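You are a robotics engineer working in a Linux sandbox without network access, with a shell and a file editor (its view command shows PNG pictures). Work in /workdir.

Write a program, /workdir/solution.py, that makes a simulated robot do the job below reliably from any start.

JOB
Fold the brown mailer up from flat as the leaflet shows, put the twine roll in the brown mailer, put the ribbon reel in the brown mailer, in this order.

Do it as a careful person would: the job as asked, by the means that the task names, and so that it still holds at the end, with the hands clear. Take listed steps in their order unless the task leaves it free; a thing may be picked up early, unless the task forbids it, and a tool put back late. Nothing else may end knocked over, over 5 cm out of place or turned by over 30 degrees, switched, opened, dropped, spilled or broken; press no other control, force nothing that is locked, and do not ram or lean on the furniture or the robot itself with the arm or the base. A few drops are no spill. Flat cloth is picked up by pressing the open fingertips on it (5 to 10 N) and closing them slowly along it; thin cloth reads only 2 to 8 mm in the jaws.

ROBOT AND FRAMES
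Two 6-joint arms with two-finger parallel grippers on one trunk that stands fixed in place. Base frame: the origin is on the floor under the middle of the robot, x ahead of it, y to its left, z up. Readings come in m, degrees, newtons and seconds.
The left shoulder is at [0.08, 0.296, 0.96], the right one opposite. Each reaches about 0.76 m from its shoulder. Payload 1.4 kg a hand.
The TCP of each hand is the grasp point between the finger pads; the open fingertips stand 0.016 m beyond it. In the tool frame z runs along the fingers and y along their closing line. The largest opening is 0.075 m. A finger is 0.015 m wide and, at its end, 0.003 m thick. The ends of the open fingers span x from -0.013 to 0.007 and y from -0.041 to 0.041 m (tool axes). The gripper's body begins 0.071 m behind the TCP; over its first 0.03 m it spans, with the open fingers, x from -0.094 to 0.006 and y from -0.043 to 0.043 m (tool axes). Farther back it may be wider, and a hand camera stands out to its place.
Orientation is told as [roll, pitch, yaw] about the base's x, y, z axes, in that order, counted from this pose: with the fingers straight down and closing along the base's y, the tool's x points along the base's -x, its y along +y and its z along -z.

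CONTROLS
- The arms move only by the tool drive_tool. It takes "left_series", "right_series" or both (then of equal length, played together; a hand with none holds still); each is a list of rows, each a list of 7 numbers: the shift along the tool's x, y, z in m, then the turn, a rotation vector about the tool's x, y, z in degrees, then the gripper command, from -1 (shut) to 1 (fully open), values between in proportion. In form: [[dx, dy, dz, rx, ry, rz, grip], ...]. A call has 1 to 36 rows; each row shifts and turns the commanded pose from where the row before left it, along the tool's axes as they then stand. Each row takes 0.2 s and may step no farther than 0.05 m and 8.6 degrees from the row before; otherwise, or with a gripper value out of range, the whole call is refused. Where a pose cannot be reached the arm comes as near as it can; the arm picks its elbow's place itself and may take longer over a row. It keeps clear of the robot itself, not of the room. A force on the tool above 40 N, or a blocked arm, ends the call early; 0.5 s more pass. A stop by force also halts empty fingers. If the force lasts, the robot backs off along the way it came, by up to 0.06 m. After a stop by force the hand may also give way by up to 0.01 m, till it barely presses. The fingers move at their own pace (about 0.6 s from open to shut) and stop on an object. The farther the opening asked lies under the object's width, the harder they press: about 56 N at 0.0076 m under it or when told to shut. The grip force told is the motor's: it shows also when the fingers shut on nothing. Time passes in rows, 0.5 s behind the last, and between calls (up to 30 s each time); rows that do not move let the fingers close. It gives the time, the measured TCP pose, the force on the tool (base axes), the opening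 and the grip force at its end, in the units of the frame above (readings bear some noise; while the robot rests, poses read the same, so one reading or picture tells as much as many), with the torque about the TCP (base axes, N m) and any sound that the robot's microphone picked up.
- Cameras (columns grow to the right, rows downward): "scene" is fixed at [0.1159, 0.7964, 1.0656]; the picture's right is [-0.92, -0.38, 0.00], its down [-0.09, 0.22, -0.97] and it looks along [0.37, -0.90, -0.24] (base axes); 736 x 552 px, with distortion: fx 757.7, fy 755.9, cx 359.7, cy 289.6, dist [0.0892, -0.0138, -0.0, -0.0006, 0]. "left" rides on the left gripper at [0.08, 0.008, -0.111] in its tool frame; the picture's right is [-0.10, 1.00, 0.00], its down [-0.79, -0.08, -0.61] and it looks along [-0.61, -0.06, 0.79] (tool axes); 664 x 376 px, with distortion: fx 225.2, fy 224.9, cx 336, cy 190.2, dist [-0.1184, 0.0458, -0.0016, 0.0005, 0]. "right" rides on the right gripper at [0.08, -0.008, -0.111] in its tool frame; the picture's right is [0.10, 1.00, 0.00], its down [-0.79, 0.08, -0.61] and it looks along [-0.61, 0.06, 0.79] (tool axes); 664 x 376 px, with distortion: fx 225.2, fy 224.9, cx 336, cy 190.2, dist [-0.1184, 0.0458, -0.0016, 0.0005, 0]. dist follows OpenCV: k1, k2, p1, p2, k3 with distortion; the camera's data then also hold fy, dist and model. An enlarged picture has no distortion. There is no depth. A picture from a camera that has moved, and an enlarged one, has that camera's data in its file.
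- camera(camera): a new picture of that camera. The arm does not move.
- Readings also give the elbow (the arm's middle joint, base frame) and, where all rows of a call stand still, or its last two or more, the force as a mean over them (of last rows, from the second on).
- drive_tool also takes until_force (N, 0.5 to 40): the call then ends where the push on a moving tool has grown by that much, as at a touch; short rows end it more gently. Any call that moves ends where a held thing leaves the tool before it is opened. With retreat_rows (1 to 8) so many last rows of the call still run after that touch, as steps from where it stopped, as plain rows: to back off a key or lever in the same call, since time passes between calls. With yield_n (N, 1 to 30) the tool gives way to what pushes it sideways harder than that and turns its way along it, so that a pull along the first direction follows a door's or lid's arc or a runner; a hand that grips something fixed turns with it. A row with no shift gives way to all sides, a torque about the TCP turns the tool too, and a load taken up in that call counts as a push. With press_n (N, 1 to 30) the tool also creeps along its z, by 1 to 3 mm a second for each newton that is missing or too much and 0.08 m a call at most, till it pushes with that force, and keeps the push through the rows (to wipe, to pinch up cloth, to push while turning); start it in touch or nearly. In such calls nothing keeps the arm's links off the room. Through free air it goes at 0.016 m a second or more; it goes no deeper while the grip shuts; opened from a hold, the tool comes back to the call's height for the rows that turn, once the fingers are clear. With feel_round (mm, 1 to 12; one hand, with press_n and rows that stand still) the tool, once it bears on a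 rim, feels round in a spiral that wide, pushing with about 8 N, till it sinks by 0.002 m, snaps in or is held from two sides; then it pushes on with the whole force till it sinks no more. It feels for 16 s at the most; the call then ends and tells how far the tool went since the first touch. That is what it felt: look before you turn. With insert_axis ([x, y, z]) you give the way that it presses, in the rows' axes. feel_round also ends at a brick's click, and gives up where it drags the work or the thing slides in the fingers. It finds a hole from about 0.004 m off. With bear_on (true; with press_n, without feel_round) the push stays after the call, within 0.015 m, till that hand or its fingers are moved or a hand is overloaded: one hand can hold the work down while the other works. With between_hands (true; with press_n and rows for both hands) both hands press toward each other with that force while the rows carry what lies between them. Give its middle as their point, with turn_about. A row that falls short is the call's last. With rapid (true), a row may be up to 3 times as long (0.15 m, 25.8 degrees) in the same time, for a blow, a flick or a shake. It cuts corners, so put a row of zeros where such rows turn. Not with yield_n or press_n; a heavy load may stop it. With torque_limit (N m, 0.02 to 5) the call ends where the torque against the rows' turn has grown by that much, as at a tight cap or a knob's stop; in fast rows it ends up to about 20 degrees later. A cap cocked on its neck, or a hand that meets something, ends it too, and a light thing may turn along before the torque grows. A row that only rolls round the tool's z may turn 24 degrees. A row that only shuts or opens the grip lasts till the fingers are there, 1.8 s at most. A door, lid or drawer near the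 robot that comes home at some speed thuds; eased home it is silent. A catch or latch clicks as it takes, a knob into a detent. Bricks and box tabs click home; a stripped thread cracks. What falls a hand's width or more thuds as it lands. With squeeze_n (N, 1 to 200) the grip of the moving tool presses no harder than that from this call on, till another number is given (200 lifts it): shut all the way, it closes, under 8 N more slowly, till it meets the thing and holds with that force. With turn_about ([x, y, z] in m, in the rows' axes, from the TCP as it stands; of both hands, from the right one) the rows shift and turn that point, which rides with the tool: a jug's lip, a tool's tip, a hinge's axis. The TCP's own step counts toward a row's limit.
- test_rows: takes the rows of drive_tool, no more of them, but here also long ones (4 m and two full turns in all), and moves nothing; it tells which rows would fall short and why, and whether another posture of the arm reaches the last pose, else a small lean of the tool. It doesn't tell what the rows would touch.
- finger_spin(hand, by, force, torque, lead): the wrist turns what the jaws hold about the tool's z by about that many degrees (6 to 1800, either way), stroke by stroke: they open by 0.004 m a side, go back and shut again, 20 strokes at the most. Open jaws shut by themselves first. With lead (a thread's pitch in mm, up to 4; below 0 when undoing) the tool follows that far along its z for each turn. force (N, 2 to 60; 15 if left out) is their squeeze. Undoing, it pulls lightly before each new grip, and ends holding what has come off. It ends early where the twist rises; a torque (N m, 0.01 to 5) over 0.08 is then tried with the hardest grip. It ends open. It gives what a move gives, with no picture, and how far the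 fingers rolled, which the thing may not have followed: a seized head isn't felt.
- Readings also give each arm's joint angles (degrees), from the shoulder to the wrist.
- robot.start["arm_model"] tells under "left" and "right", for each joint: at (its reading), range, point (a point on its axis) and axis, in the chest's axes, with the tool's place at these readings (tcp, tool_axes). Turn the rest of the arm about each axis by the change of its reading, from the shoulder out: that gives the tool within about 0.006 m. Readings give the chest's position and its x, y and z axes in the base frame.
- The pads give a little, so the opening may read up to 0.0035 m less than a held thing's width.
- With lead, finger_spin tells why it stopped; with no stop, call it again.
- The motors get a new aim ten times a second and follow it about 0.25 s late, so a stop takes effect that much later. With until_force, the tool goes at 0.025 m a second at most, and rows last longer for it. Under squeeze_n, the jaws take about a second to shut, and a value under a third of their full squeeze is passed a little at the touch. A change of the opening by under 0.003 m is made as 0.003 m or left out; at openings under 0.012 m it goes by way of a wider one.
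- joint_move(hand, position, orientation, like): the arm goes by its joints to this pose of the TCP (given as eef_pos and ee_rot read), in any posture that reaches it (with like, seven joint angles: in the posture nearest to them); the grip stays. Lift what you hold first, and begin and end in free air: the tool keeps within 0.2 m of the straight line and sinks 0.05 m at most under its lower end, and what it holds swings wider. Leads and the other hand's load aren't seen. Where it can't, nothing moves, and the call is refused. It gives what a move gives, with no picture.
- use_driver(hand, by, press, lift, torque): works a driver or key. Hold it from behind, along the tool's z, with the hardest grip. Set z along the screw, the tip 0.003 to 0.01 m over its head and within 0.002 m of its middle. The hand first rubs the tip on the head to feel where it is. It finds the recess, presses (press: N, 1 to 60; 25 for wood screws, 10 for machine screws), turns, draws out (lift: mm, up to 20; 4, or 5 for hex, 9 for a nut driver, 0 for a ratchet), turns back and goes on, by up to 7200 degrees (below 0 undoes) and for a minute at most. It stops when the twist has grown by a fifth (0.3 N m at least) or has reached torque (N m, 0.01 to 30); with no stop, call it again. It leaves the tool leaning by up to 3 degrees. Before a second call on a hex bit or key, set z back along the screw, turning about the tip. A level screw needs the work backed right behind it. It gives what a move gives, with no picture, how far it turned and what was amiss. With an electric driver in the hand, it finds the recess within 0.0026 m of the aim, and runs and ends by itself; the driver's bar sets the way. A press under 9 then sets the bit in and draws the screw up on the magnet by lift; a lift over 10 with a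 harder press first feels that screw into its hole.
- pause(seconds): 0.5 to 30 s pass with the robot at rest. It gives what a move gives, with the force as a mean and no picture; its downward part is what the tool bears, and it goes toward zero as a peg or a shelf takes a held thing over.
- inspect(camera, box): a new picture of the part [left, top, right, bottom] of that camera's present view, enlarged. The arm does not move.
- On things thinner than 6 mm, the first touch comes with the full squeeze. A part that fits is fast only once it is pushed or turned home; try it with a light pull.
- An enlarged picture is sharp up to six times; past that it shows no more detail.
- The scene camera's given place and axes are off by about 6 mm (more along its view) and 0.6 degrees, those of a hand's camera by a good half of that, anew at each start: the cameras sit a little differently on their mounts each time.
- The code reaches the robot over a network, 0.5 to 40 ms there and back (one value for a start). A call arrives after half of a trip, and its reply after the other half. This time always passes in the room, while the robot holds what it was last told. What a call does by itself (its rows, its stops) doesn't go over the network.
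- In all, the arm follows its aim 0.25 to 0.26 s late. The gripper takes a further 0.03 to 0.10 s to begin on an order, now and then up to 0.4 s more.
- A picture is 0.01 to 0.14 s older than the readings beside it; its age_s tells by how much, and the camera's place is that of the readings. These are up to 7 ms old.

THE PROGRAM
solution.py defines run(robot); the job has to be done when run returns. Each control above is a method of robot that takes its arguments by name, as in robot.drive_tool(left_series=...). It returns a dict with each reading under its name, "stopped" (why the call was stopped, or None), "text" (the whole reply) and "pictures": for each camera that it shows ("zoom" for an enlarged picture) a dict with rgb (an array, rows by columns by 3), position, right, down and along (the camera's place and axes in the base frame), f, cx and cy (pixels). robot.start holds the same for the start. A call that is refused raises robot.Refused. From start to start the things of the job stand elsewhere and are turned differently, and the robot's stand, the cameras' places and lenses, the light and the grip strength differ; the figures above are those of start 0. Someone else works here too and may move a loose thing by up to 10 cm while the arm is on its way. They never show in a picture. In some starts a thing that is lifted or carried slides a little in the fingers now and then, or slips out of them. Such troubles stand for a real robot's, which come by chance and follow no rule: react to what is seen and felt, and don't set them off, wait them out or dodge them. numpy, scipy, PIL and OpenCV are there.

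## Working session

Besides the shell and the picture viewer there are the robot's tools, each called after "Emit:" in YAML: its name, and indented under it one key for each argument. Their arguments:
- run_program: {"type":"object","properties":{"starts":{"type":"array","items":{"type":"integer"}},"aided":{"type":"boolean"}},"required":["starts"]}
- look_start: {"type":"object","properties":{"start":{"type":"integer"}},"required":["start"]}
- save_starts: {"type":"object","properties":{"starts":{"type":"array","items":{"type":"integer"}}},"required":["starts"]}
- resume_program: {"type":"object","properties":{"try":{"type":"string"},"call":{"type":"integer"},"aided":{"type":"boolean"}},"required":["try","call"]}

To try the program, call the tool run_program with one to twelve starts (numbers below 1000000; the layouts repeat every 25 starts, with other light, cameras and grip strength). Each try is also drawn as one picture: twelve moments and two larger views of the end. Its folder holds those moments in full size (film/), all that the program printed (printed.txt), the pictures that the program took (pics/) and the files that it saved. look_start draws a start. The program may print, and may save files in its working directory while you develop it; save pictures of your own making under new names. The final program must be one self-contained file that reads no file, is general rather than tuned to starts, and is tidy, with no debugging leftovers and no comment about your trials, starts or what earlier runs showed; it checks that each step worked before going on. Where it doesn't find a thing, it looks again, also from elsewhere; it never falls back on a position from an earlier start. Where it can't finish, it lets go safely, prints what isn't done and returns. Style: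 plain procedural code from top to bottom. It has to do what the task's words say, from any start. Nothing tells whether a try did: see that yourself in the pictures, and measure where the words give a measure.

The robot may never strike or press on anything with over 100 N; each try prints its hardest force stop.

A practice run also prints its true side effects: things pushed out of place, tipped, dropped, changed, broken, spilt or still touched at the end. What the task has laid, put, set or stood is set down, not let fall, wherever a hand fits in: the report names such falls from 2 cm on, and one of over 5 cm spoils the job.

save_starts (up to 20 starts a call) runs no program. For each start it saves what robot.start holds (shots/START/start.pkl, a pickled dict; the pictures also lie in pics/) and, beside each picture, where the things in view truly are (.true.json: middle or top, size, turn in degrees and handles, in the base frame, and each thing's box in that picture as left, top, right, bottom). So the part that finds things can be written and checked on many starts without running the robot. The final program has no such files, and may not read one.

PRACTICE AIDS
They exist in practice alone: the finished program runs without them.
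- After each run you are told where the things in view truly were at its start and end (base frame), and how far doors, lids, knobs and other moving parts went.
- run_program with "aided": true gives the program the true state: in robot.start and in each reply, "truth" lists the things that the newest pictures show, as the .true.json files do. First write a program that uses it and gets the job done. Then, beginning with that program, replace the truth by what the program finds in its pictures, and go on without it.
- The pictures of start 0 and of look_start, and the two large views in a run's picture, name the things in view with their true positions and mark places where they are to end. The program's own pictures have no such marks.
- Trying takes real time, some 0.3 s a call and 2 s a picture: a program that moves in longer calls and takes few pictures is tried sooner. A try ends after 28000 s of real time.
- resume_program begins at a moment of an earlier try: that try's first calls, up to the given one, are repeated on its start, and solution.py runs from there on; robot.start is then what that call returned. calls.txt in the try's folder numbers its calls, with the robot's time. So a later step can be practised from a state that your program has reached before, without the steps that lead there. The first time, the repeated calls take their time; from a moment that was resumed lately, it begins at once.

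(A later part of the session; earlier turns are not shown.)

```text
truly, parts that move: brown mailer right inner wall turns from 90 (shut) to 0 (open) degrees: -0 at the start, -0.1 to 111.6 on the way, 66.1 at the end; brown mailer right wall top turns from 90 (shut) to 0 (open) degrees: -0 at the start, -0 to 87.3 on the way, 49.7 at the end; brown mailer right back ear turns from 90 (shut) to 0 (open) degrees: 0 at the start, 0 to 151.3 on the way, 89.8 at the end; brown mailer tuck flap turns from 90 (shut) to 0 (open) degrees: -0 at the start, -0 to 23.3 on the way, 15.9 at the end; brown mailer right outer wall turns from 90 (shut) to 0 (open) degrees: -0 at the start, -0.3 to 90.5 on the way, 51.9 at the end; brown mailer right lid wing turns from 90 (shut) to 0 (open) degrees: 0 at the start, 0 to 0.5 on the way, 0.3 at the end; brown mailer lid turns from 90 (shut) to 0 (open) degrees: -0 at the start, -10.4 to 11.4 on the way, -0.3 at the end; brown mailer left lid wing turns from 90 (shut) to 0 (open) degrees: 0 at the start, 0 to 0.3 on the way, 0.1 at the end
Stopped, because the tab of the right wall is not in its slot. Not done: fold the mailer, put the twine roll in the mailer, put the ribbon reel in the mailer.

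start 2: the program ran to its end; ended at 1142 s after 723 calls; force stops 1, the hardest at 40 N; side effects: none; picture: runs/057_start2/film.png
truly, at the start (base frame, m): brown mailer middle [0.472, -0.096, 0.741], turned -18.0 degrees; twine roll middle [0.355, 0.209, 0.759], turned -156.0 degrees; brown mailer inside top [0.473, -0.092, 0.743], turned -18.0 degrees; ribbon reel middle [0.337, -0.369, 0.75], turned -27.0 degrees; brown mailer left back ear middle [0.394, 0.01, 0.741], turned to 0.0 degrees (shut 90.0, open 0.0); brown mailer left lid wing middle [0.429, 0.081, 0.741], turned to 0.0 degrees (shut 90.0, open 0.0); brown mailer left inner wall middle [0.307, -0.042, 0.741], turned to -0.0 degrees (shut 90.0, open 0.0); brown mailer left wall top middle [0.334, -0.051, 0.741], turned to -0.0 degrees (shut 90.0, open 0.0); brown mailer left outer wall middle [0.363, -0.06, 0.741], turned to -0.0 degrees (shut 90.0, open 0.0); brown mailer left front ear middle [0.346, -0.136, 0.741], turned to -0.0 degrees (shut 90.0, open 0.0); brown mailer back wall middle [0.496, -0.022, 0.741], turned to -0.0 degrees (shut 90.0, open 0.0); brown mailer lid middle [0.52, 0.051, 0.741], turned to -0.0 degrees (shut 90.0, open 0.0); brown mailer tuck flap middle [0.543, 0.12, 0.741], turned to -0.0 degrees (shut 90.0, open 0.0); brown mailer front wall middle [0.448, -0.17, 0.741], turned to 0.0 degrees (shut 90.0, open 0.0); brown mailer right lid wing middle [0.612, 0.022, 0.741], turned to 0.0 degrees (shut 90.0, open 0.0); brown mailer right back ear middle [0.598, -0.056, 0.741], turned to 0.0 degrees (shut 90.0, open 0.0)
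truly, at the end (base frame, m): brown mailer middle [0.422, -0.015, 0.741], turned -87.0 degrees; twine roll middle [0.431, 0.02, 0.762], turned -155.0 degrees; brown mailer inside top [0.425, -0.015, 0.743], turned -87.0 degrees; ribbon reel middle [0.416, -0.041, 0.753], turned -24.0 degrees; wooden tray middle [0.415, 0.445, 0.754], turned -90.0 degrees; brown mailer right lid wing middle [0.479, -0.109, 0.845], turned to -0.0 degrees (shut 90.0, open 0.0); brown mailer right wall top middle [0.425, -0.1, 0.795], turned to 87.8 degrees (shut 90.0, open 0.0); brown mailer left lid wing middle [0.47, 0.083, 0.845], turned to 0.1 degrees (shut 90.0, open 0.0); brown mailer right outer wall middle [0.426, -0.104, 0.768], turned to 89.5 degrees (shut 90.0, open 0.0); brown mailer right inner wall middle [0.425, -0.096, 0.769], turned to 91.4 degrees (shut 90.0, open 0.0); brown mailer left wall top middle [0.418, 0.07, 0.794], turned to 94.7 degrees (shut 90.0, open 0.0); brown mailer left outer wall middle [0.417, 0.073, 0.768], turned to 89.5 degrees (shut 90.0, open 0.0); brown mailer left inner wall middle [0.418, 0.066, 0.768], turned to 84.6 degrees (shut 90.0, open 0.0); brown mailer tuck flap middle [0.468, -0.013, 0.916], turned to 19.4 degrees (shut 90.0, open 0.0); brown mailer lid middle [0.474, -0.013, 0.844], turned to -0.3 degrees (shut 90.0, open 0.0); brown mailer front wall middle [0.37, -0.017, 0.768], turned to 89.4 degrees (shut 90.0, open 0.0)
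truly, parts that move: brown mailer left back ear turns from 90 (shut) to 0 (open) degrees: 0 at the start, 0 to 141.8 on the way, 89.4 at the end; brown mailer left lid wing turns from 90 (shut) to 0 (open) degrees: 0 at the start, 0 to 0.2 on the way, 0.1 at the end; brown mailer left inner wall turns from 90 (shut) to 0 (open) degrees: -0 at the start, -0.1 to 109.8 on the way, 84.6 at the end; brown mailer left wall top turns from 90 (shut) to 0 (open) degrees: -0 at the start, -0 to 98.9 on the way, 94.7 at the end; brown mailer left outer wall turns from 90 (shut) to 0 (open) degrees: -0 at the start, -0.3 to 90.4 on the way, 89.5 at the end; brown mailer left front ear turns from 90 (shut) to 0 (open) degrees: -0 at the start, -4.4 to 157.4 on the way, 89.4 at the end; brown mailer back wall turns from 90 (shut) to 0 (open) degrees: -0 at the start, -0.1 to 125.9 on the way, 89.4 at the end; brown mailer lid turns from 90 (shut) to 0 (open) degrees: -0 at the start, -7.1 to 12.3 on the way, -0.3 at the end
solution.py:364: RuntimeWarning: overflow encountered in cast
  q = np.asarray(q, np.float32)
The mailer is folded, with the twine roll and the ribbon reel in it.

start 4: the program ran to its end; ended at 1191 s after 746 calls; force stops 0; side effects: none; picture: runs/057_start4/film.png
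truly, at the start (base frame, m): brown mailer middle [0.484, 0.028, 0.741], turned -81.0 degrees; twine roll middle [0.654, 0.236, 0.759], turned -110.0 degrees; brown mailer inside top [0.488, 0.028, 0.743], turned -81.0 degrees; ribbon reel middle [0.539, -0.25, 0.75], turned 77.0 degrees; brown mailer left front ear middle [0.392, 0.122, 0.741], turned to -0.0 degrees (shut 90.0, open 0.0); brown mailer left inner wall middle [0.458, 0.199, 0.741], turned to -0.0 degrees (shut 90.0, open 0.0); brown mailer left wall top middle [0.462, 0.171, 0.741], turned to -0.0 degrees (shut 90.0, open 0.0); brown mailer left outer wall middle [0.467, 0.141, 0.741], turned to -0.0 degrees (shut 90.0, open 0.0); brown mailer front wall middle [0.407, 0.016, 0.741], turned to 0.0 degrees (shut 90.0, open 0.0); brown mailer left back ear middle [0.544, 0.145, 0.741], turned to 0.0 degrees (shut 90.0, open 0.0); brown mailer back wall middle [0.562, 0.04, 0.741], turned to -0.0 degrees (shut 90.0, open 0.0); brown mailer left lid wing middle [0.623, 0.146, 0.741], turned to 0.0 degrees (shut 90.0, open 0.0); brown mailer right front ear middle [0.425, -0.09, 0.741], turned to -0.0 degrees (shut 90.0, open 0.0); brown mailer right outer wall middle [0.502, -0.086, 0.741], turned to -0.0 degrees (shut 90.0, open 0.0); brown mailer lid middle [0.637, 0.051, 0.741], turned to -0.0 degrees (shut 90.0, open 0.0); brown mailer right back ear middle [0.576, -0.067, 0.741], turned to 0.0 degrees (shut 90.0, open 0.0)
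truly, at the end (base frame, m): brown mailer middle [0.473, -0.011, 0.741], turned -96.0 degrees; twine roll middle [0.489, 0.02, 0.762], turned -113.0 degrees; brown mailer inside top [0.477, -0.012, 0.743], turned -96.0 degrees; ribbon reel middle [0.462, -0.035, 0.753], turned 65.0 degrees; brown mailer right lid wing middle [0.518, -0.113, 0.845], turned to 0.2 degrees (shut 90.0, open 0.0); brown mailer right wall top middle [0.464, -0.096, 0.795], turned to 89.4 degrees (shut 90.0, open 0.0); brown mailer right outer wall middle [0.463, -0.099, 0.768], turned to 89.5 degrees (shut 90.0, open 0.0); brown mailer right inner wall middle [0.464, -0.092, 0.769], turned to 89.9 degrees (shut 90.0, open 0.0); brown mailer left wall top middle [0.482, 0.073, 0.794], turned to 94.9 degrees (shut 90.0, open 0.0); brown mailer left lid wing middle [0.538, 0.078, 0.845], turned to 0.3 degrees (shut 90.0, open 0.0); brown mailer left outer wall middle [0.482, 0.077, 0.768], turned to 89.5 degrees (shut 90.0, open 0.0); brown mailer left inner wall middle [0.482, 0.07, 0.768], turned to 84.3 degrees (shut 90.0, open 0.0); brown mailer tuck flap middle [0.528, -0.017, 0.917], turned to 12.1 degrees (shut 90.0, open 0.0); brown mailer lid middle [0.528, -0.017, 0.844], turned to -3.2 degrees (shut 90.0, open 0.0); brown mailer front wall middle [0.421, -0.006, 0.768], turned to 89.4 degrees (shut 90.0, open 0.0); wooden tray middle [0.565, 0.545, 0.754], turned -90.0 degrees
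truly, parts that move: brown mailer left front ear turns from 90 (shut) to 0 (open) degrees: -0 at the start, -4.2 to 164.2 on the way, 89.4 at the end; brown mailer left inner wall turns from 90 (shut) to 0 (open) degrees: -0 at the start, -0.5 to 109 on the way, 84.3 at the end; brown mailer left wall top turns from 90 (shut) to 0 (open) degrees: -0 at the start, -0 to 99 on the way, 94.9 at the end; brown mailer left outer wall turns from 90 (shut) to 0 (open) degrees: -0 at the start, -0.3 to 90.5 on the way, 89.5 at the end; brown mailer front wall turns from 90 (shut) to 0 (open) degrees: 0 at the start, 0 to 136.7 on the way, 89.4 at the end; brown mailer left back ear turns from 90 (shut) to 0 (open) degrees: 0 at the start, 0 to 144.2 on the way, 89.4 at the end; brown mailer back wall turns from 90 (shut) to 0 (open) degrees: -0 at the start, -0.2 to 129.9 on the way, 89.3 at the end; brown mailer left lid wing turns from 90 (shut) to 0 (open) degrees: 0 at the start, 0 to 0.5 on the way, 0.3 at the end
The mailer is folded, with the twine roll and the ribbon reel in it.

start 18: the program ran to its end; ended at 1090 s after 687 calls; force stops 0; side effects: none; picture: runs/057_start18/film.png
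truly, at the start (base frame, m): brown mailer middle [0.485, 0.187, 0.741], turned 157.0 degrees; twine roll middle [0.509, 0.413, 0.759], turned 128.0 degrees; brown mailer inside top [0.483, 0.183, 0.743], turned 157.0 degrees; ribbon reel middle [0.504, -0.104, 0.75], turned -80.0 degrees; brown mailer right front ear middle [0.415, 0.299, 0.741], turned to -0.0 degrees (shut 90.0, open 0.0); brown mailer right inner wall middle [0.324, 0.254, 0.741], turned to -0.0 degrees (shut 90.0, open 0.0); brown mailer right wall top middle [0.351, 0.243, 0.741], turned to -0.0 degrees (shut 90.0, open 0.0); brown mailer right outer wall middle [0.379, 0.231, 0.741], turned to -0.0 degrees (shut 90.0, open 0.0); brown mailer front wall middle [0.515, 0.259, 0.741], turned to 0.0 degrees (shut 90.0, open 0.0); brown mailer right back ear middle [0.356, 0.158, 0.741], turned to 0.0 degrees (shut 90.0, open 0.0); brown mailer back wall middle [0.454, 0.115, 0.741], turned to -0.0 degrees (shut 90.0, open 0.0); wooden tray middle [0.465, 0.645, 0.754], turned -90.0 degrees; brown mailer right lid wing middle [0.336, 0.081, 0.741], turned to 0.0 degrees (shut 90.0, open 0.0); brown mailer left front ear middle [0.613, 0.216, 0.741], turned to -0.0 degrees (shut 90.0, open 0.0); brown mailer left outer wall middle [0.591, 0.142, 0.741], turned to -0.0 degrees (shut 90.0, open 0.0); brown mailer lid middle [0.425, 0.044, 0.741], turned to -0.0 degrees (shut 90.0, open 0.0)
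truly, at the end (base frame, m): brown mailer middle [0.418, 0.035, 0.741], turned -99.0 degrees; twine roll middle [0.434, 0.069, 0.762], turned 118.0 degrees; brown mailer inside top [0.422, 0.034, 0.743], turned -99.0 degrees; ribbon reel middle [0.59, -0.18, 0.75], turned -80.0 degrees; brown mailer left lid wing middle [0.485, 0.121, 0.845], turned to 0.5 degrees (shut 90.0, open 0.0); brown mailer left wall top middle [0.432, 0.119, 0.794], turned to 94.9 degrees (shut 90.0, open 0.0); brown mailer left outer wall middle [0.432, 0.122, 0.768], turned to 89.5 degrees (shut 90.0, open 0.0); brown mailer left inner wall middle [0.431, 0.115, 0.768], turned to 84.3 degrees (shut 90.0, open 0.0); brown mailer right lid wing middle [0.454, -0.068, 0.845], turned to 0.3 degrees (shut 90.0, open 0.0); brown mailer tuck flap middle [0.465, 0.027, 0.916], turned to 16.2 degrees (shut 90.0, open 0.0); brown mailer right wall top middle [0.404, -0.049, 0.794], turned to 93.5 degrees (shut 90.0, open 0.0); brown mailer front wall middle [0.367, 0.044, 0.768], turned to 89.4 degrees (shut 90.0, open 0.0); brown mailer right outer wall middle [0.403, -0.052, 0.768], turned to 89.5 degrees (shut 90.0, open 0.0); brown mailer lid middle [0.47, 0.026, 0.844], turned to -0.2 degrees (shut 90.0, open 0.0); brown mailer right inner wall middle [0.404, -0.045, 0.768], turned to 85.7 degrees (shut 90.0, open 0.0); brown mailer right back ear middle [0.433, -0.054, 0.767], turned to 89.4 degrees (shut 90.0, open 0.0)
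truly, parts that move: brown mailer right front ear turns from 90 (shut) to 0 (open) degrees: -0 at the start, -4.4 to 160.3 on the way, 89.4 at the end; brown mailer right inner wall turns from 90 (shut) to 0 (open) degrees: -0 at the start, -0 to 110.4 on the way, 85.7 at the end; brown mailer right wall top turns from 90 (shut) to 0 (open) degrees: -0 at the start, -0 to 95 on the way, 93.5 at the end; brown mailer right outer wall turns from 90 (shut) to 0 (open) degrees: -0 at the start, -0.2 to 90.4 on the way, 89.5 at the end; brown mailer front wall turns from 90 (shut) to 0 (open) degrees: 0 at the start, 0 to 136.8 on the way, 89.4 at the end; brown mailer right back ear turns from 90 (shut) to 0 (open) degrees: 0 at the start, 0 to 147.3 on the way, 89.4 at the end; brown mailer back wall turns from 90 (shut) to 0 (open) degrees: -0 at the start, -0.1 to 127.2 on the way, 89.4 at the end; brown mailer right lid wing turns from 90 (shut) to 0 (open) degrees: 0 at the start, 0 to 0.5 on the way, 0.3 at the end
Stopped, because the twine roll is not found. Not done: put the twine roll in the mailer, put the ribbon reel in the mailer.

start 3: the program ran to its end; ended at 1036 s after 641 calls; force stops 0; side effects: none; picture: runs/057_start3/film.png
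truly, at the start (base frame, m): brown mailer middle [0.489, -0.023, 0.741], turned -95.0 degrees; twine roll middle [0.485, 0.248, 0.759], turned -127.0 degrees; brown mailer inside top [0.493, -0.024, 0.743], turned -95.0 degrees; ribbon reel middle [0.378, -0.278, 0.75], turned 155.0 degrees; wooden tray middle [0.515, 0.495, 0.754], turned -90.0 degrees; brown mailer right inner wall middle [0.473, -0.197, 0.741], turned to -0.0 degrees (shut 90.0, open 0.0); brown mailer left inner wall middle [0.505, 0.15, 0.741], turned to -0.0 degrees (shut 90.0, open 0.0)
truly, at the end (base frame, m): brown mailer middle [0.443, 0.024, 0.741], turned -114.0 degrees; twine roll middle [0.622, 0.251, 0.759], turned -127.0 degrees; brown mailer inside top [0.447, 0.022, 0.743], turned -114.0 degrees; ribbon reel middle [0.633, -0.286, 0.75], turned 155.0 degrees; brown mailer right inner wall middle [0.38, -0.118, 0.777], turned to 58.5 degrees (shut 90.0, open 0.0); brown mailer right lid wing middle [0.478, -0.097, 0.841], turned to -1.5 degrees (shut 90.0, open 0.0); brown mailer left front ear middle [0.44, 0.117, 0.773], turned to 91.8 degrees (shut 90.0, open 0.0); brown mailer right wall top middle [0.385, -0.108, 0.752], turned to 2.2 degrees (shut 90.0, open 0.0); brown mailer left inner wall middle [0.513, 0.182, 0.748], turned to 12.2 degrees (shut 90.0, open 0.0); wooden tray middle [0.515, 0.495, 0.754], turned -90.0 degrees; brown mailer left wall top middle [0.502, 0.156, 0.742], turned to 0.7 degrees (shut 90.0, open 0.0); brown mailer right outer wall middle [0.397, -0.081, 0.747], turned to 10.8 degrees (shut 90.0, open 0.0); brown mailer left outer wall middle [0.49, 0.129, 0.742], turned to 0.7 degrees (shut 90.0, open 0.0); brown mailer right back ear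 middle [0.442, -0.07, 0.772], turned to 85.7 degrees (shut 90.0, open 0.0); brown mailer front wall middle [0.387, 0.049, 0.766], turned to 66.7 degrees (shut 90.0, open 0.0); brown mailer right front ear middle [0.372, -0.035, 0.773], turned to 96.0 degrees (shut 90.0, open 0.0)
truly, parts that move: brown mailer right inner wall turns from 90 (shut) to 0 (open) degrees: -0 at the start, -0 to 103.3 on the way, 58.5 at the end; brown mailer left inner wall turns from 90 (shut) to 0 (open) degrees: -0 at the start, -0 to 35.8 on the way, 12.2 at the end; brown mailer left front ear turns from 90 (shut) to 0 (open) degrees: -0 at the start, -5.7 to 158.2 on the way, 91.8 at the end; brown mailer left wall top turns from 90 (shut) to 0 (open) degrees: -0 at the start, -0.1 to 13.4 on the way, 0.7 at the end; brown mailer left outer wall turns from 90 (shut) to 0 (open) degrees: -0 at the start, -0.2 to 0.9 on the way, 0.7 at the end; brown mailer left back ear turns from 90 (shut) to 0 (open) degrees: 0 at the start, 0 to 145.5 on the way, 86.7 at the end; brown mailer front wall turns from 90 (shut) to 0 (open) degrees: 0 at the start, 0 to 137.4 on the way, 66.7 at the end; brown mailer right wall top turns from 90 (shut) to 0 (open) degrees: -0 at the start, -0.3 to 12.9 on the way, 2.2 at the end
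Stopped, because the tab of the right wall is not in its slot. Not done: fold the mailer, put the twine roll in the mailer, put the ribbon reel in the mailer.

start 7: the program ran to its end; ended at 1180 s after 732 calls; force stops 1, the hardest at 40 N; side effects: none; picture: runs/057_start7/film.png
truly, at the start (base frame, m): brown mailer middle [0.471, -0.063, 0.741], turned -99.0 degrees; twine roll middle [0.587, 0.18, 0.759], turned -6.0 degrees; brown mailer inside top [0.475, -0.064, 0.743], turned -99.0 degrees; ribbon reel middle [0.513, -0.317, 0.75], turned -73.0 degrees; wooden tray middle [0.565, 0.495, 0.754], turned -90.0 degrees; brown mailer right inner wall middle [0.444, -0.235, 0.741], turned to -0.0 degrees (shut 90.0, open 0.0); brown mailer right wall top middle [0.449, -0.207, 0.741], turned to -0.0 degrees (shut 90.0, open 0.0); brown mailer right front ear middle [0.379, -0.158, 0.741], turned to -0.0 degrees (shut 90.0, open 0.0); brown mailer right outer wall middle [0.453, -0.177, 0.741], turned to -0.0 degrees (shut 90.0, open 0.0)
truly, at the end (base frame, m): brown mailer middle [0.473, -0.014, 0.741], turned -96.0 degrees; twine roll middle [0.485, 0.019, 0.762], turned -12.0 degrees; brown mailer inside top [0.477, -0.014, 0.743], turned -96.0 degrees; ribbon reel middle [0.463, -0.04, 0.753], turned -78.0 degrees; brown mailer right lid wing middle [0.515, -0.115, 0.845], turned to 0.2 degrees (shut 90.0, open 0.0); brown mailer right wall top middle [0.463, -0.099, 0.795], turned to 81.8 degrees (shut 90.0, open 0.0); brown mailer right outer wall middle [0.463, -0.102, 0.768], turned to 89.5 degrees (shut 90.0, open 0.0); brown mailer right inner wall middle [0.464, -0.095, 0.77], turned to 97.3 degrees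 (shut 90.0, open 0.0); brown mailer left wall top middle [0.482, 0.071, 0.794], turned to 94.9 degrees (shut 90.0, open 0.0); brown mailer left lid wing middle [0.536, 0.076, 0.845], turned to -0.9 degrees (shut 90.0, open 0.0); brown mailer left outer wall middle [0.482, 0.074, 0.768], turned to 89.5 degrees (shut 90.0, open 0.0); brown mailer left inner wall middle [0.481, 0.067, 0.768], turned to 84.3 degrees (shut 90.0, open 0.0); wooden tray middle [0.565, 0.495, 0.754], turned -90.0 degrees; brown mailer tuck flap middle [0.519, -0.019, 0.916], turned to 16.8 degrees (shut 90.0, open 0.0); brown mailer lid middle [0.525, -0.02, 0.844], turned to -0.1 degrees (shut 90.0, open 0.0); brown mailer front wall middle [0.421, -0.008, 0.768], turned to 89.3 degrees (shut 90.0, open 0.0)
truly, parts that move: brown mailer right inner wall turns from 90 (shut) to 0 (open) degrees: -0 at the start, -0.1 to 109.9 on the way, 97.3 at the end; brown mailer right wall top turns from 90 (shut) to 0 (open) degrees: -0 at the start, -0 to 84.4 on the way, 81.8 at the end; brown mailer right front ear turns from 90 (shut) to 0 (open) degrees: -0 at the start, -3.9 to 162.4 on the way, 89.4 at the end; brown mailer right outer wall turns from 90 (shut) to 0 (open) degrees: -0 at the start, -0.3 to 90.4 on the way, 89.5 at the end; brown mailer left inner wall turns from 90 (shut) to 0 (open) degrees: -0 at the start, -0 to 110.2 on the way, 84.3 at the end; brown mailer left front ear turns from 90 (shut) to 0 (open) degrees: -0 at the start, -3.9 to 158.1 on the way, 89.4 at the end; brown mailer left wall top turns from 90 (shut) to 0 (open) degrees: -0 at the start, -0.1 to 98.5 on the way, 94.9 at the end; brown mailer left outer wall turns from 90 (shut) to 0 (open) degrees: -0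 at the start, -0.3 to 90.4 on the way, 89.5 at the end
The mailer is folded, with the twine roll and the ribbon reel in it.

start 8: the program ran to its end; ended at 1149 s after 732 calls; force stops 0; side effects: none; picture: runs/057_start8/film.png
truly, at the start (base frame, m): brown mailer middle [0.399, -0.01, 0.741], turned 32.0 degrees; twine roll middle [0.41, 0.329, 0.759], turned 111.0 degrees; brown mailer inside top [0.396, -0.006, 0.743], turned 32.0 degrees; ribbon reel middle [0.377, -0.287, 0.75], turned -99.0 degrees; brown mailer tuck flap middle [0.279, 0.184, 0.741], turned to -0.0 degrees (shut 90.0, open 0.0); brown mailer lid middle [0.317, 0.122, 0.741], turned to -0.0 degrees (shut 90.0, open 0.0); brown mailer right lid wing middle [0.399, 0.173, 0.741], turned to 0.0 degrees (shut 90.0, open 0.0); brown mailer left lid wing middle [0.235, 0.072, 0.741], turned to 0.0 degrees (shut 90.0, open 0.0); brown mailer back wall middle [0.357, 0.057, 0.741], turned to -0.0 degrees (shut 90.0, open 0.0); brown mailer right back ear middle [0.45, 0.112, 0.741], turned to 0.0 degrees (shut 90.0, open 0.0); brown mailer left back ear middle [0.267, -0.001, 0.741], turned to 0.0 degrees (shut 90.0, open 0.0); brown mailer right outer wall middle [0.496, 0.051, 0.741], turned to -0.0 degrees (shut 90.0, open 0.0); brown mailer left outer wall middle [0.301, -0.07, 0.741], turned to -0.0 degrees (shut 90.0, open 0.0); brown mailer right wall top middle [0.522, 0.066, 0.741], turned to -0.0 degrees (shut 90.0, open 0.0); brown mailer left wall top middle [0.275, -0.086, 0.741], turned to -0.0 degrees (shut 90.0, open 0.0); brown mailer right inner wall middle [0.546, 0.082, 0.741], turned to -0.0 degrees (shut 90.0, open 0.0)
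truly, at the end (base frame, m): brown mailer middle [0.433, 0.021, 0.742], turned -98.0 degrees; twine roll middle [0.445, 0.054, 0.762], turned 103.0 degrees; brown mailer inside top [0.437, 0.02, 0.743], turned -98.0 degrees; brown mailer left lid wing middle [0.499, 0.108, 0.845], turned to 0.4 degrees (shut 90.0, open 0.0); brown mailer left wall top middle [0.445, 0.105, 0.794], turned to 94.9 degrees (shut 90.0, open 0.0); brown mailer right lid wing middle [0.471, -0.082, 0.845], turned to 0.2 degrees (shut 90.0, open 0.0); brown mailer left outer wall middle [0.446, 0.108, 0.768], turned to 89.5 degrees (shut 90.0, open 0.0); brown mailer left inner wall middle [0.445, 0.101, 0.768], turned to 84.3 degrees (shut 90.0, open 0.0); brown mailer right wall top middle [0.421, -0.064, 0.795], turned to 83.6 degrees (shut 90.0, open 0.0); wooden tray middle [0.465, 0.545, 0.754], turned -90.0 degrees; brown mailer right outer wall middle [0.42, -0.067, 0.768], turned to 89.5 degrees (shut 90.0, open 0.0); brown mailer right inner wall middle [0.421, -0.06, 0.77], turned to 95.6 degrees (shut 90.0, open 0.0); brown mailer right back ear middle [0.45, -0.068, 0.767], turned to 89.4 degrees (shut 90.0, open 0.0); brown mailer tuck flap middle [0.48, 0.014, 0.916], turned to 16.4 degrees (shut 90.0, open 0.0); brown mailer front wall middle [0.382, 0.028, 0.768], turned to 89.3 degrees (shut 90.0, open 0.0); brown mailer lid middle [0.485, 0.013, 0.844], turned to -0.2 degrees (shut 90.0, open 0.0)
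truly, parts that move: brown mailer tuck flap turns from 90 (shut) to 0 (open) degrees: -0 at the start, -0 to 23.7 on the way, 16.4 at the end; brown mailer lid turns from 90 (shut) to 0 (open) degrees: -0 at the start, -10 to 12 on the way, -0.2 at the end; brown mailer right lid wing turns from 90 (shut) to 0 (open) degrees: 0 at the start, 0 to 0.7 on the way, 0.2 at the end; brown mailer left lid wing turns from 90 (shut) to 0 (open) degrees: 0 at the start, 0 to 0.6 on the way, 0.4 at the end; brown mailer back wall turns from 90 (shut) to 0 (open) degrees: -0 at the start, -0.1 to 127.9 on the way, 89.3 at the end; brown mailer right back ear turns from 90 (shut) to 0 (open) degrees: 0 at the start, 0 to 147.1 on the way, 89.4 at the end; brown mailer left back ear turns from 90 (shut) to 0 (open) degrees: 0 at the start, 0 to 146.2 on the way, 89.4 at the end; brown mailer right outer wall turns from 90 (shut) to 0 (open) degrees: -0 at the start, -0.3 to 90.4 on the way, 89.5 at the end
Stopped, because the twine roll is not found. Not done: put the twine roll in the mailer, put the ribbon reel in the mailer.

start 9: the program ran to its end; ended at 1060 s after 646 calls; force stops 0; side effects: none; picture: runs/057_start9/film.png
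truly, at the start (base frame, m): brown mailer middle [0.409, 0.026, 0.741], turned -8.0 degrees; twine roll middle [0.496, 0.342, 0.759], turned -33.0 degrees; brown mailer inside top [0.409, 0.03, 0.743], turned -8.0 degrees; ribbon reel middle [0.649, -0.199, 0.75], turned -120.0 degrees; brown mailer left back ear middle [0.313, 0.117, 0.741], turned to 0.0 degrees (shut 90.0, open 0.0); brown mailer left lid wing middle [0.335, 0.193, 0.741], turned to 0.0 degrees (shut 90.0, open 0.0); brown mailer left outer wall middle [0.295, 0.042, 0.741], turned to -0.0 degrees (shut 90.0, open 0.0); brown mailer left wall top middle [0.265, 0.047, 0.741], turned to -0.0 degrees (shut 90.0, open 0.0); brown mailer left inner wall middle [0.237, 0.051, 0.741], turned to -0.0 degrees (shut 90.0, open 0.0); brown mailer back wall middle [0.42, 0.104, 0.741], turned to -0.0 degrees (shut 90.0, open 0.0); brown mailer lid middle [0.43, 0.179, 0.741], turned to -0.0 degrees (shut 90.0, open 0.0); brown mailer left front ear middle [0.292, -0.034, 0.741], turned to -0.0 degrees (shut 90.0, open 0.0); brown mailer tuck flap middle [0.441, 0.251, 0.741], turned to -0.0 degrees (shut 90.0, open 0.0); brown mailer front wall middle [0.398, -0.051, 0.741], turned to 0.0 degrees (shut 90.0, open 0.0); brown mailer right lid wing middle [0.526, 0.167, 0.741], turned to 0.0 degrees (shut 90.0, open 0.0); brown mailer right back ear middle [0.526, 0.087, 0.741], turned to 0.0 degrees (shut 90.0, open 0.0)
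truly, at the end (base frame, m): brown mailer middle [0.441, 0.021, 0.741], turned -91.0 degrees; twine roll middle [0.45, 0.055, 0.762], turned -37.0 degrees; brown mailer inside top [0.445, 0.021, 0.743], turned -91.0 degrees; ribbon reel middle [0.433, -0.005, 0.753], turned -122.0 degrees; brown mailer left lid wing middle [0.495, 0.117, 0.845], turned to 0.1 degrees (shut 90.0, open 0.0); brown mailer left wall top middle [0.442, 0.107, 0.794], turned to 94.9 degrees (shut 90.0, open 0.0); brown mailer left outer wall middle [0.442, 0.11, 0.768], turned to 89.5 degrees (shut 90.0, open 0.0); brown mailer left inner wall middle [0.442, 0.103, 0.768], turned to 84.3 degrees (shut 90.0, open 0.0); brown mailer right lid wing middle [0.492, -0.076, 0.845], turned to 0.1 degrees (shut 90.0, open 0.0); brown mailer right wall top middle [0.44, -0.064, 0.795], turned to 80.0 degrees (shut 90.0, open 0.0); brown mailer right outer wall middle [0.44, -0.067, 0.768], turned to 89.5 degrees (shut 90.0, open 0.0); brown mailer tuck flap middle [0.49, 0.021, 0.917], turned to 11.4 degrees (shut 90.0, open 0.0); brown mailer right inner wall middle [0.44, -0.06, 0.77], turned to 99.1 degrees (shut 90.0, open 0.0); brown mailer right back ear middle [0.469, -0.064, 0.767], turned to 89.4 degrees (shut 90.0, open 0.0); brown mailer lid middle [0.494, 0.02, 0.844], turned to -0.1 degrees (shut 90.0, open 0.0); brown mailer front wall middle [0.389, 0.022, 0.768], turned to 89.4 degrees (shut 90.0, open 0.0)
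truly, parts that move: brown mailer left back ear turns from 90 (shut) to 0 (open) degrees: 0 at the start, 0 to 146.6 on the way, 89.4 at the end; brown mailer left lid wing turns from 90 (shut) to 0 (open) degrees: 0 at the start, 0 to 0.2 on the way, 0.1 at the end; brown mailer left outer wall turns from 90 (shut) to 0 (open) degrees: -0 at the start, -0.3 to 90.4 on the way, 89.5 at the end; brown mailer left wall top turns from 90 (shut) to 0 (open) degrees: -0 at the start, -0.5 to 98.5 on the way, 94.9 at the end; brown mailer left inner wall turns from 90 (shut) to 0 (open) degrees: -0 at the start, -0.1 to 110.4 on the way, 84.3 at the end; brown mailer back wall turns from 90 (shut) to 0 (open) degrees: -0 at the start, -0.1 to 129.2 on the way, 89.3 at the end; brown mailer lid turns from 90 (shut) to 0 (open) degrees: -0 at the start, -14.4 to 11.5 on the way, -0.1 at the end; brown mailer left front ear turns from 90 (shut) to 0 (open) degrees: -0 at the start, -3.4 to 158.8 on the way, 89.4 at the end
The mailer is folded, with the twine roll and the ribbon reel in it.

start 11: the program ran to its end; ended at 1118 s after 709 calls; force stops 0; side effects: none; picture: runs/057_start11/film.png
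truly, at the start (base frame, m): brown mailer middle [0.358, -0.084, 0.741], turned -109.0 degrees; twine roll middle [0.346, 0.263, 0.759], turned -31.0 degrees; brown mailer inside top [0.362, -0.085, 0.743], turned -109.0 degrees; ribbon reel middle [0.344, -0.329, 0.75], turned -43.0 degrees; brown mailer left front ear middle [0.32, 0.042, 0.741], turned to -0.0 degrees (shut 90.0, open 0.0); brown mailer left wall top middle [0.404, 0.053, 0.741], turned to -0.0 degrees (shut 90.0, open 0.0); brown mailer left outer wall middle [0.395, 0.025, 0.741], turned to -0.0 degrees (shut 90.0, open 0.0); brown mailer left inner wall middle [0.414, 0.081, 0.741], turned to -0.0 degrees (shut 90.0, open 0.0); brown mailer front wall middle [0.284, -0.059, 0.741], turned to 0.0 degrees (shut 90.0, open 0.0); brown mailer right wall top middle [0.311, -0.221, 0.741], turned to -0.0 degrees (shut 90.0, open 0.0); brown mailer right outer wall middle [0.321, -0.193, 0.741], turned to -0.0 degrees (shut 90.0, open 0.0); brown mailer right inner wall middle [0.302, -0.248, 0.741], turned to -0.0 degrees (shut 90.0, open 0.0); brown mailer left back ear middle [0.465, -0.007, 0.741], turned to 0.0 degrees (shut 90.0, open 0.0); brown mailer right back ear middle [0.396, -0.21, 0.741], turned to 0.0 degrees (shut 90.0, open 0.0); brown mailer right front ear middle [0.251, -0.161, 0.741], turned to -0.0 degrees (shut 90.0, open 0.0); brown mailer right lid wing middle [0.474, -0.225, 0.741], turned to 0.0 degrees (shut 90.0, open 0.0)
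truly, at the end (base frame, m): brown mailer middle [0.425, -0.027, 0.742], turned -94.0 degrees; twine roll middle [0.436, 0.009, 0.762], turned -35.0 degrees; brown mailer inside top [0.429, -0.027, 0.743], turned -94.0 degrees; ribbon reel middle [0.414, -0.052, 0.753], turned -47.0 degrees; brown mailer right lid wing middle [0.47, -0.127, 0.845], turned to 0.2 degrees (shut 90.0, open 0.0); wooden tray middle [0.415, 0.495, 0.754], turned -90.0 degrees; brown mailer right wall top middle [0.419, -0.112, 0.795], turned to 84.7 degrees (shut 90.0, open 0.0); brown mailer right outer wall middle [0.418, -0.115, 0.768], turned to 89.5 degrees (shut 90.0, open 0.0); brown mailer right inner wall middle [0.419, -0.108, 0.769], turned to 94.5 degrees (shut 90.0, open 0.0); brown mailer left lid wing middle [0.485, 0.065, 0.845], turned to 0.3 degrees (shut 90.0, open 0.0); brown mailer tuck flap middle [0.474, -0.031, 0.917], turned to 12.2 degrees (shut 90.0, open 0.0); brown mailer left wall top middle [0.431, 0.058, 0.794], turned to 95.0 degrees (shut 90.0, open 0.0); brown mailer left outer wall middle [0.431, 0.061, 0.768], turned to 89.5 degrees (shut 90.0, open 0.0); brown mailer left inner wall middle [0.431, 0.054, 0.768], turned to 84.2 degrees (shut 90.0, open 0.0); brown mailer lid middle [0.478, -0.031, 0.844], turned to -0.2 degrees (shut 90.0, open 0.0); brown mailer front wall middle [0.373, -0.023, 0.768], turned to 89.4 degrees (shut 90.0, open 0.0)
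truly, parts that move: brown mailer left front ear turns from 90 (shut) to 0 (open) degrees: -0 at the start, -3.2 to 159.3 on the way, 89.4 at the end; brown mailer left wall top turns from 90 (shut) to 0 (open) degrees: -0 at the start, -0.7 to 98.4 on the way, 95 at the end; brown mailer left outer wall turns from 90 (shut) to 0 (open) degrees: -0 at the start, -0.2 to 90.1 on the way, 89.5 at the end; brown mailer left inner wall turns from 90 (shut) to 0 (open) degrees: -0 at the start, -0.1 to 109 on the way, 84.2 at the end; brown mailer front wall turns from 90 (shut) to 0 (open) degrees: 0 at the start, 0 to 136.1 on the way, 89.4 at the end; brown mailer right wall top turns from 90 (shut) to 0 (open) degrees: -0 at the start, -0 to 95.3 on the way, 84.7 at the end; brown mailer right outer wall turns from 90 (shut) to 0 (open) degrees: -0 at the start, -0.2 to 90.4 on the way, 89.5 at the end; brown mailer right inner wall turns from 90 (shut) to 0 (open) degrees: -0 at the start, -0.1 to 110.7 on the way, 94.5 at the end
The mailer is folded, with the twine roll and the ribbon reel in it.

start 12: the program ran to its end; ended at 1164 s after 715 calls; force stops 0; side effects: none; picture: runs/057_start12/film.png
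truly, at the start (base frame, m): brown mailer middle [0.514, 0.12, 0.741], turned 52.0 degrees; twine roll middle [0.568, 0.309, 0.759], turned -20.0 degrees; brown mailer inside top [0.511, 0.123, 0.743], turned 52.0 degrees; ribbon reel middle [0.563, -0.144, 0.75], turned 29.0 degrees; wooden tray middle [0.515, 0.595, 0.754], turned -90.0 degrees; brown mailer tuck flap middle [0.334, 0.259, 0.741], turned to -0.0 degrees (shut 90.0, open 0.0); brown mailer right lid wing middle [0.45, 0.291, 0.741], turned to 0.0 degrees (shut 90.0, open 0.0); brown mailer lid middle [0.392, 0.214, 0.741], turned to -0.0 degrees (shut 90.0, open 0.0); brown mailer right back ear middle [0.519, 0.252, 0.741], turned to 0.0 degrees (shut 90.0, open 0.0)
truly, at the end (base frame, m): brown mailer middle [0.467, 0.008, 0.741], turned -101.0 degrees; twine roll middle [0.479, 0.045, 0.762], turned -25.0 degrees; brown mailer inside top [0.471, 0.007, 0.743], turned -101.0 degrees; ribbon reel middle [0.455, -0.018, 0.753], turned 21.0 degrees; brown mailer right lid wing middle [0.5, -0.096, 0.845], turned to 0.3 degrees (shut 90.0, open 0.0); brown mailer right wall top middle [0.451, -0.076, 0.795], turned to 84.3 degrees (shut 90.0, open 0.0); brown mailer left wall top middle [0.483, 0.092, 0.794], turned to 94.9 degrees (shut 90.0, open 0.0); brown mailer left lid wing middle [0.537, 0.092, 0.845], turned to 0.3 degrees (shut 90.0, open 0.0); brown mailer right outer wall middle [0.45, -0.079, 0.768], turned to 89.5 degrees (shut 90.0, open 0.0); brown mailer left outer wall middle [0.484, 0.095, 0.768], turned to 89.5 degrees (shut 90.0, open 0.0); brown mailer right inner wall middle [0.451, -0.072, 0.769], turned to 94.9 degrees (shut 90.0, open 0.0); brown mailer left inner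 wall middle [0.482, 0.088, 0.768], turned to 84.3 degrees (shut 90.0, open 0.0); brown mailer tuck flap middle [0.513, -0.001, 0.916], turned to 17.1 degrees (shut 90.0, open 0.0); brown mailer front wall middle [0.416, 0.018, 0.768], turned to 89.3 degrees (shut 90.0, open 0.0); wooden tray middle [0.515, 0.595, 0.754], turned -90.0 degrees; brown mailer lid middle [0.519, -0.002, 0.844], turned to -0.3 degrees (shut 90.0, open 0.0)
truly, parts that move: brown mailer tuck flap turns from 90 (shut) to 0 (open) degrees: -0 at the start, -0 to 42.6 on the way, 17.1 at the end; brown mailer right lid wing turns from 90 (shut) to 0 (open) degrees: 0 at the start, 0 to 0.6 on the way, 0.3 at the end; brown mailer lid turns from 90 (shut) to 0 (open) degrees: -0 at the start, -4.5 to 12.3 on the way, -0.3 at the end; brown mailer right back ear turns from 90 (shut) to 0 (open) degrees: 0 at the start, 0 to 140.2 on the way, 89.4 at the end; brown mailer left lid wing turns from 90 (shut) to 0 (open) degrees: 0 at the start, 0 to 0.5 on the way, 0.3 at the end; brown mailer back wall turns from 90 (shut) to 0 (open) degrees: -0 at the start, -0.1 to 124.6 on the way, 89.3 at the end; brown mailer left back ear turns from 90 (shut) to 0 (open) degrees: 0 at the start, 0 to 144.7 on the way, 89.4 at the end; brown mailer right outer wall turns from 90 (shut) to 0 (open) degrees: -0 at the start, -0.3 to 90.4 on the way, 89.5 at the end
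The mailer is folded, with the twine roll and the ribbon reel in it.
```

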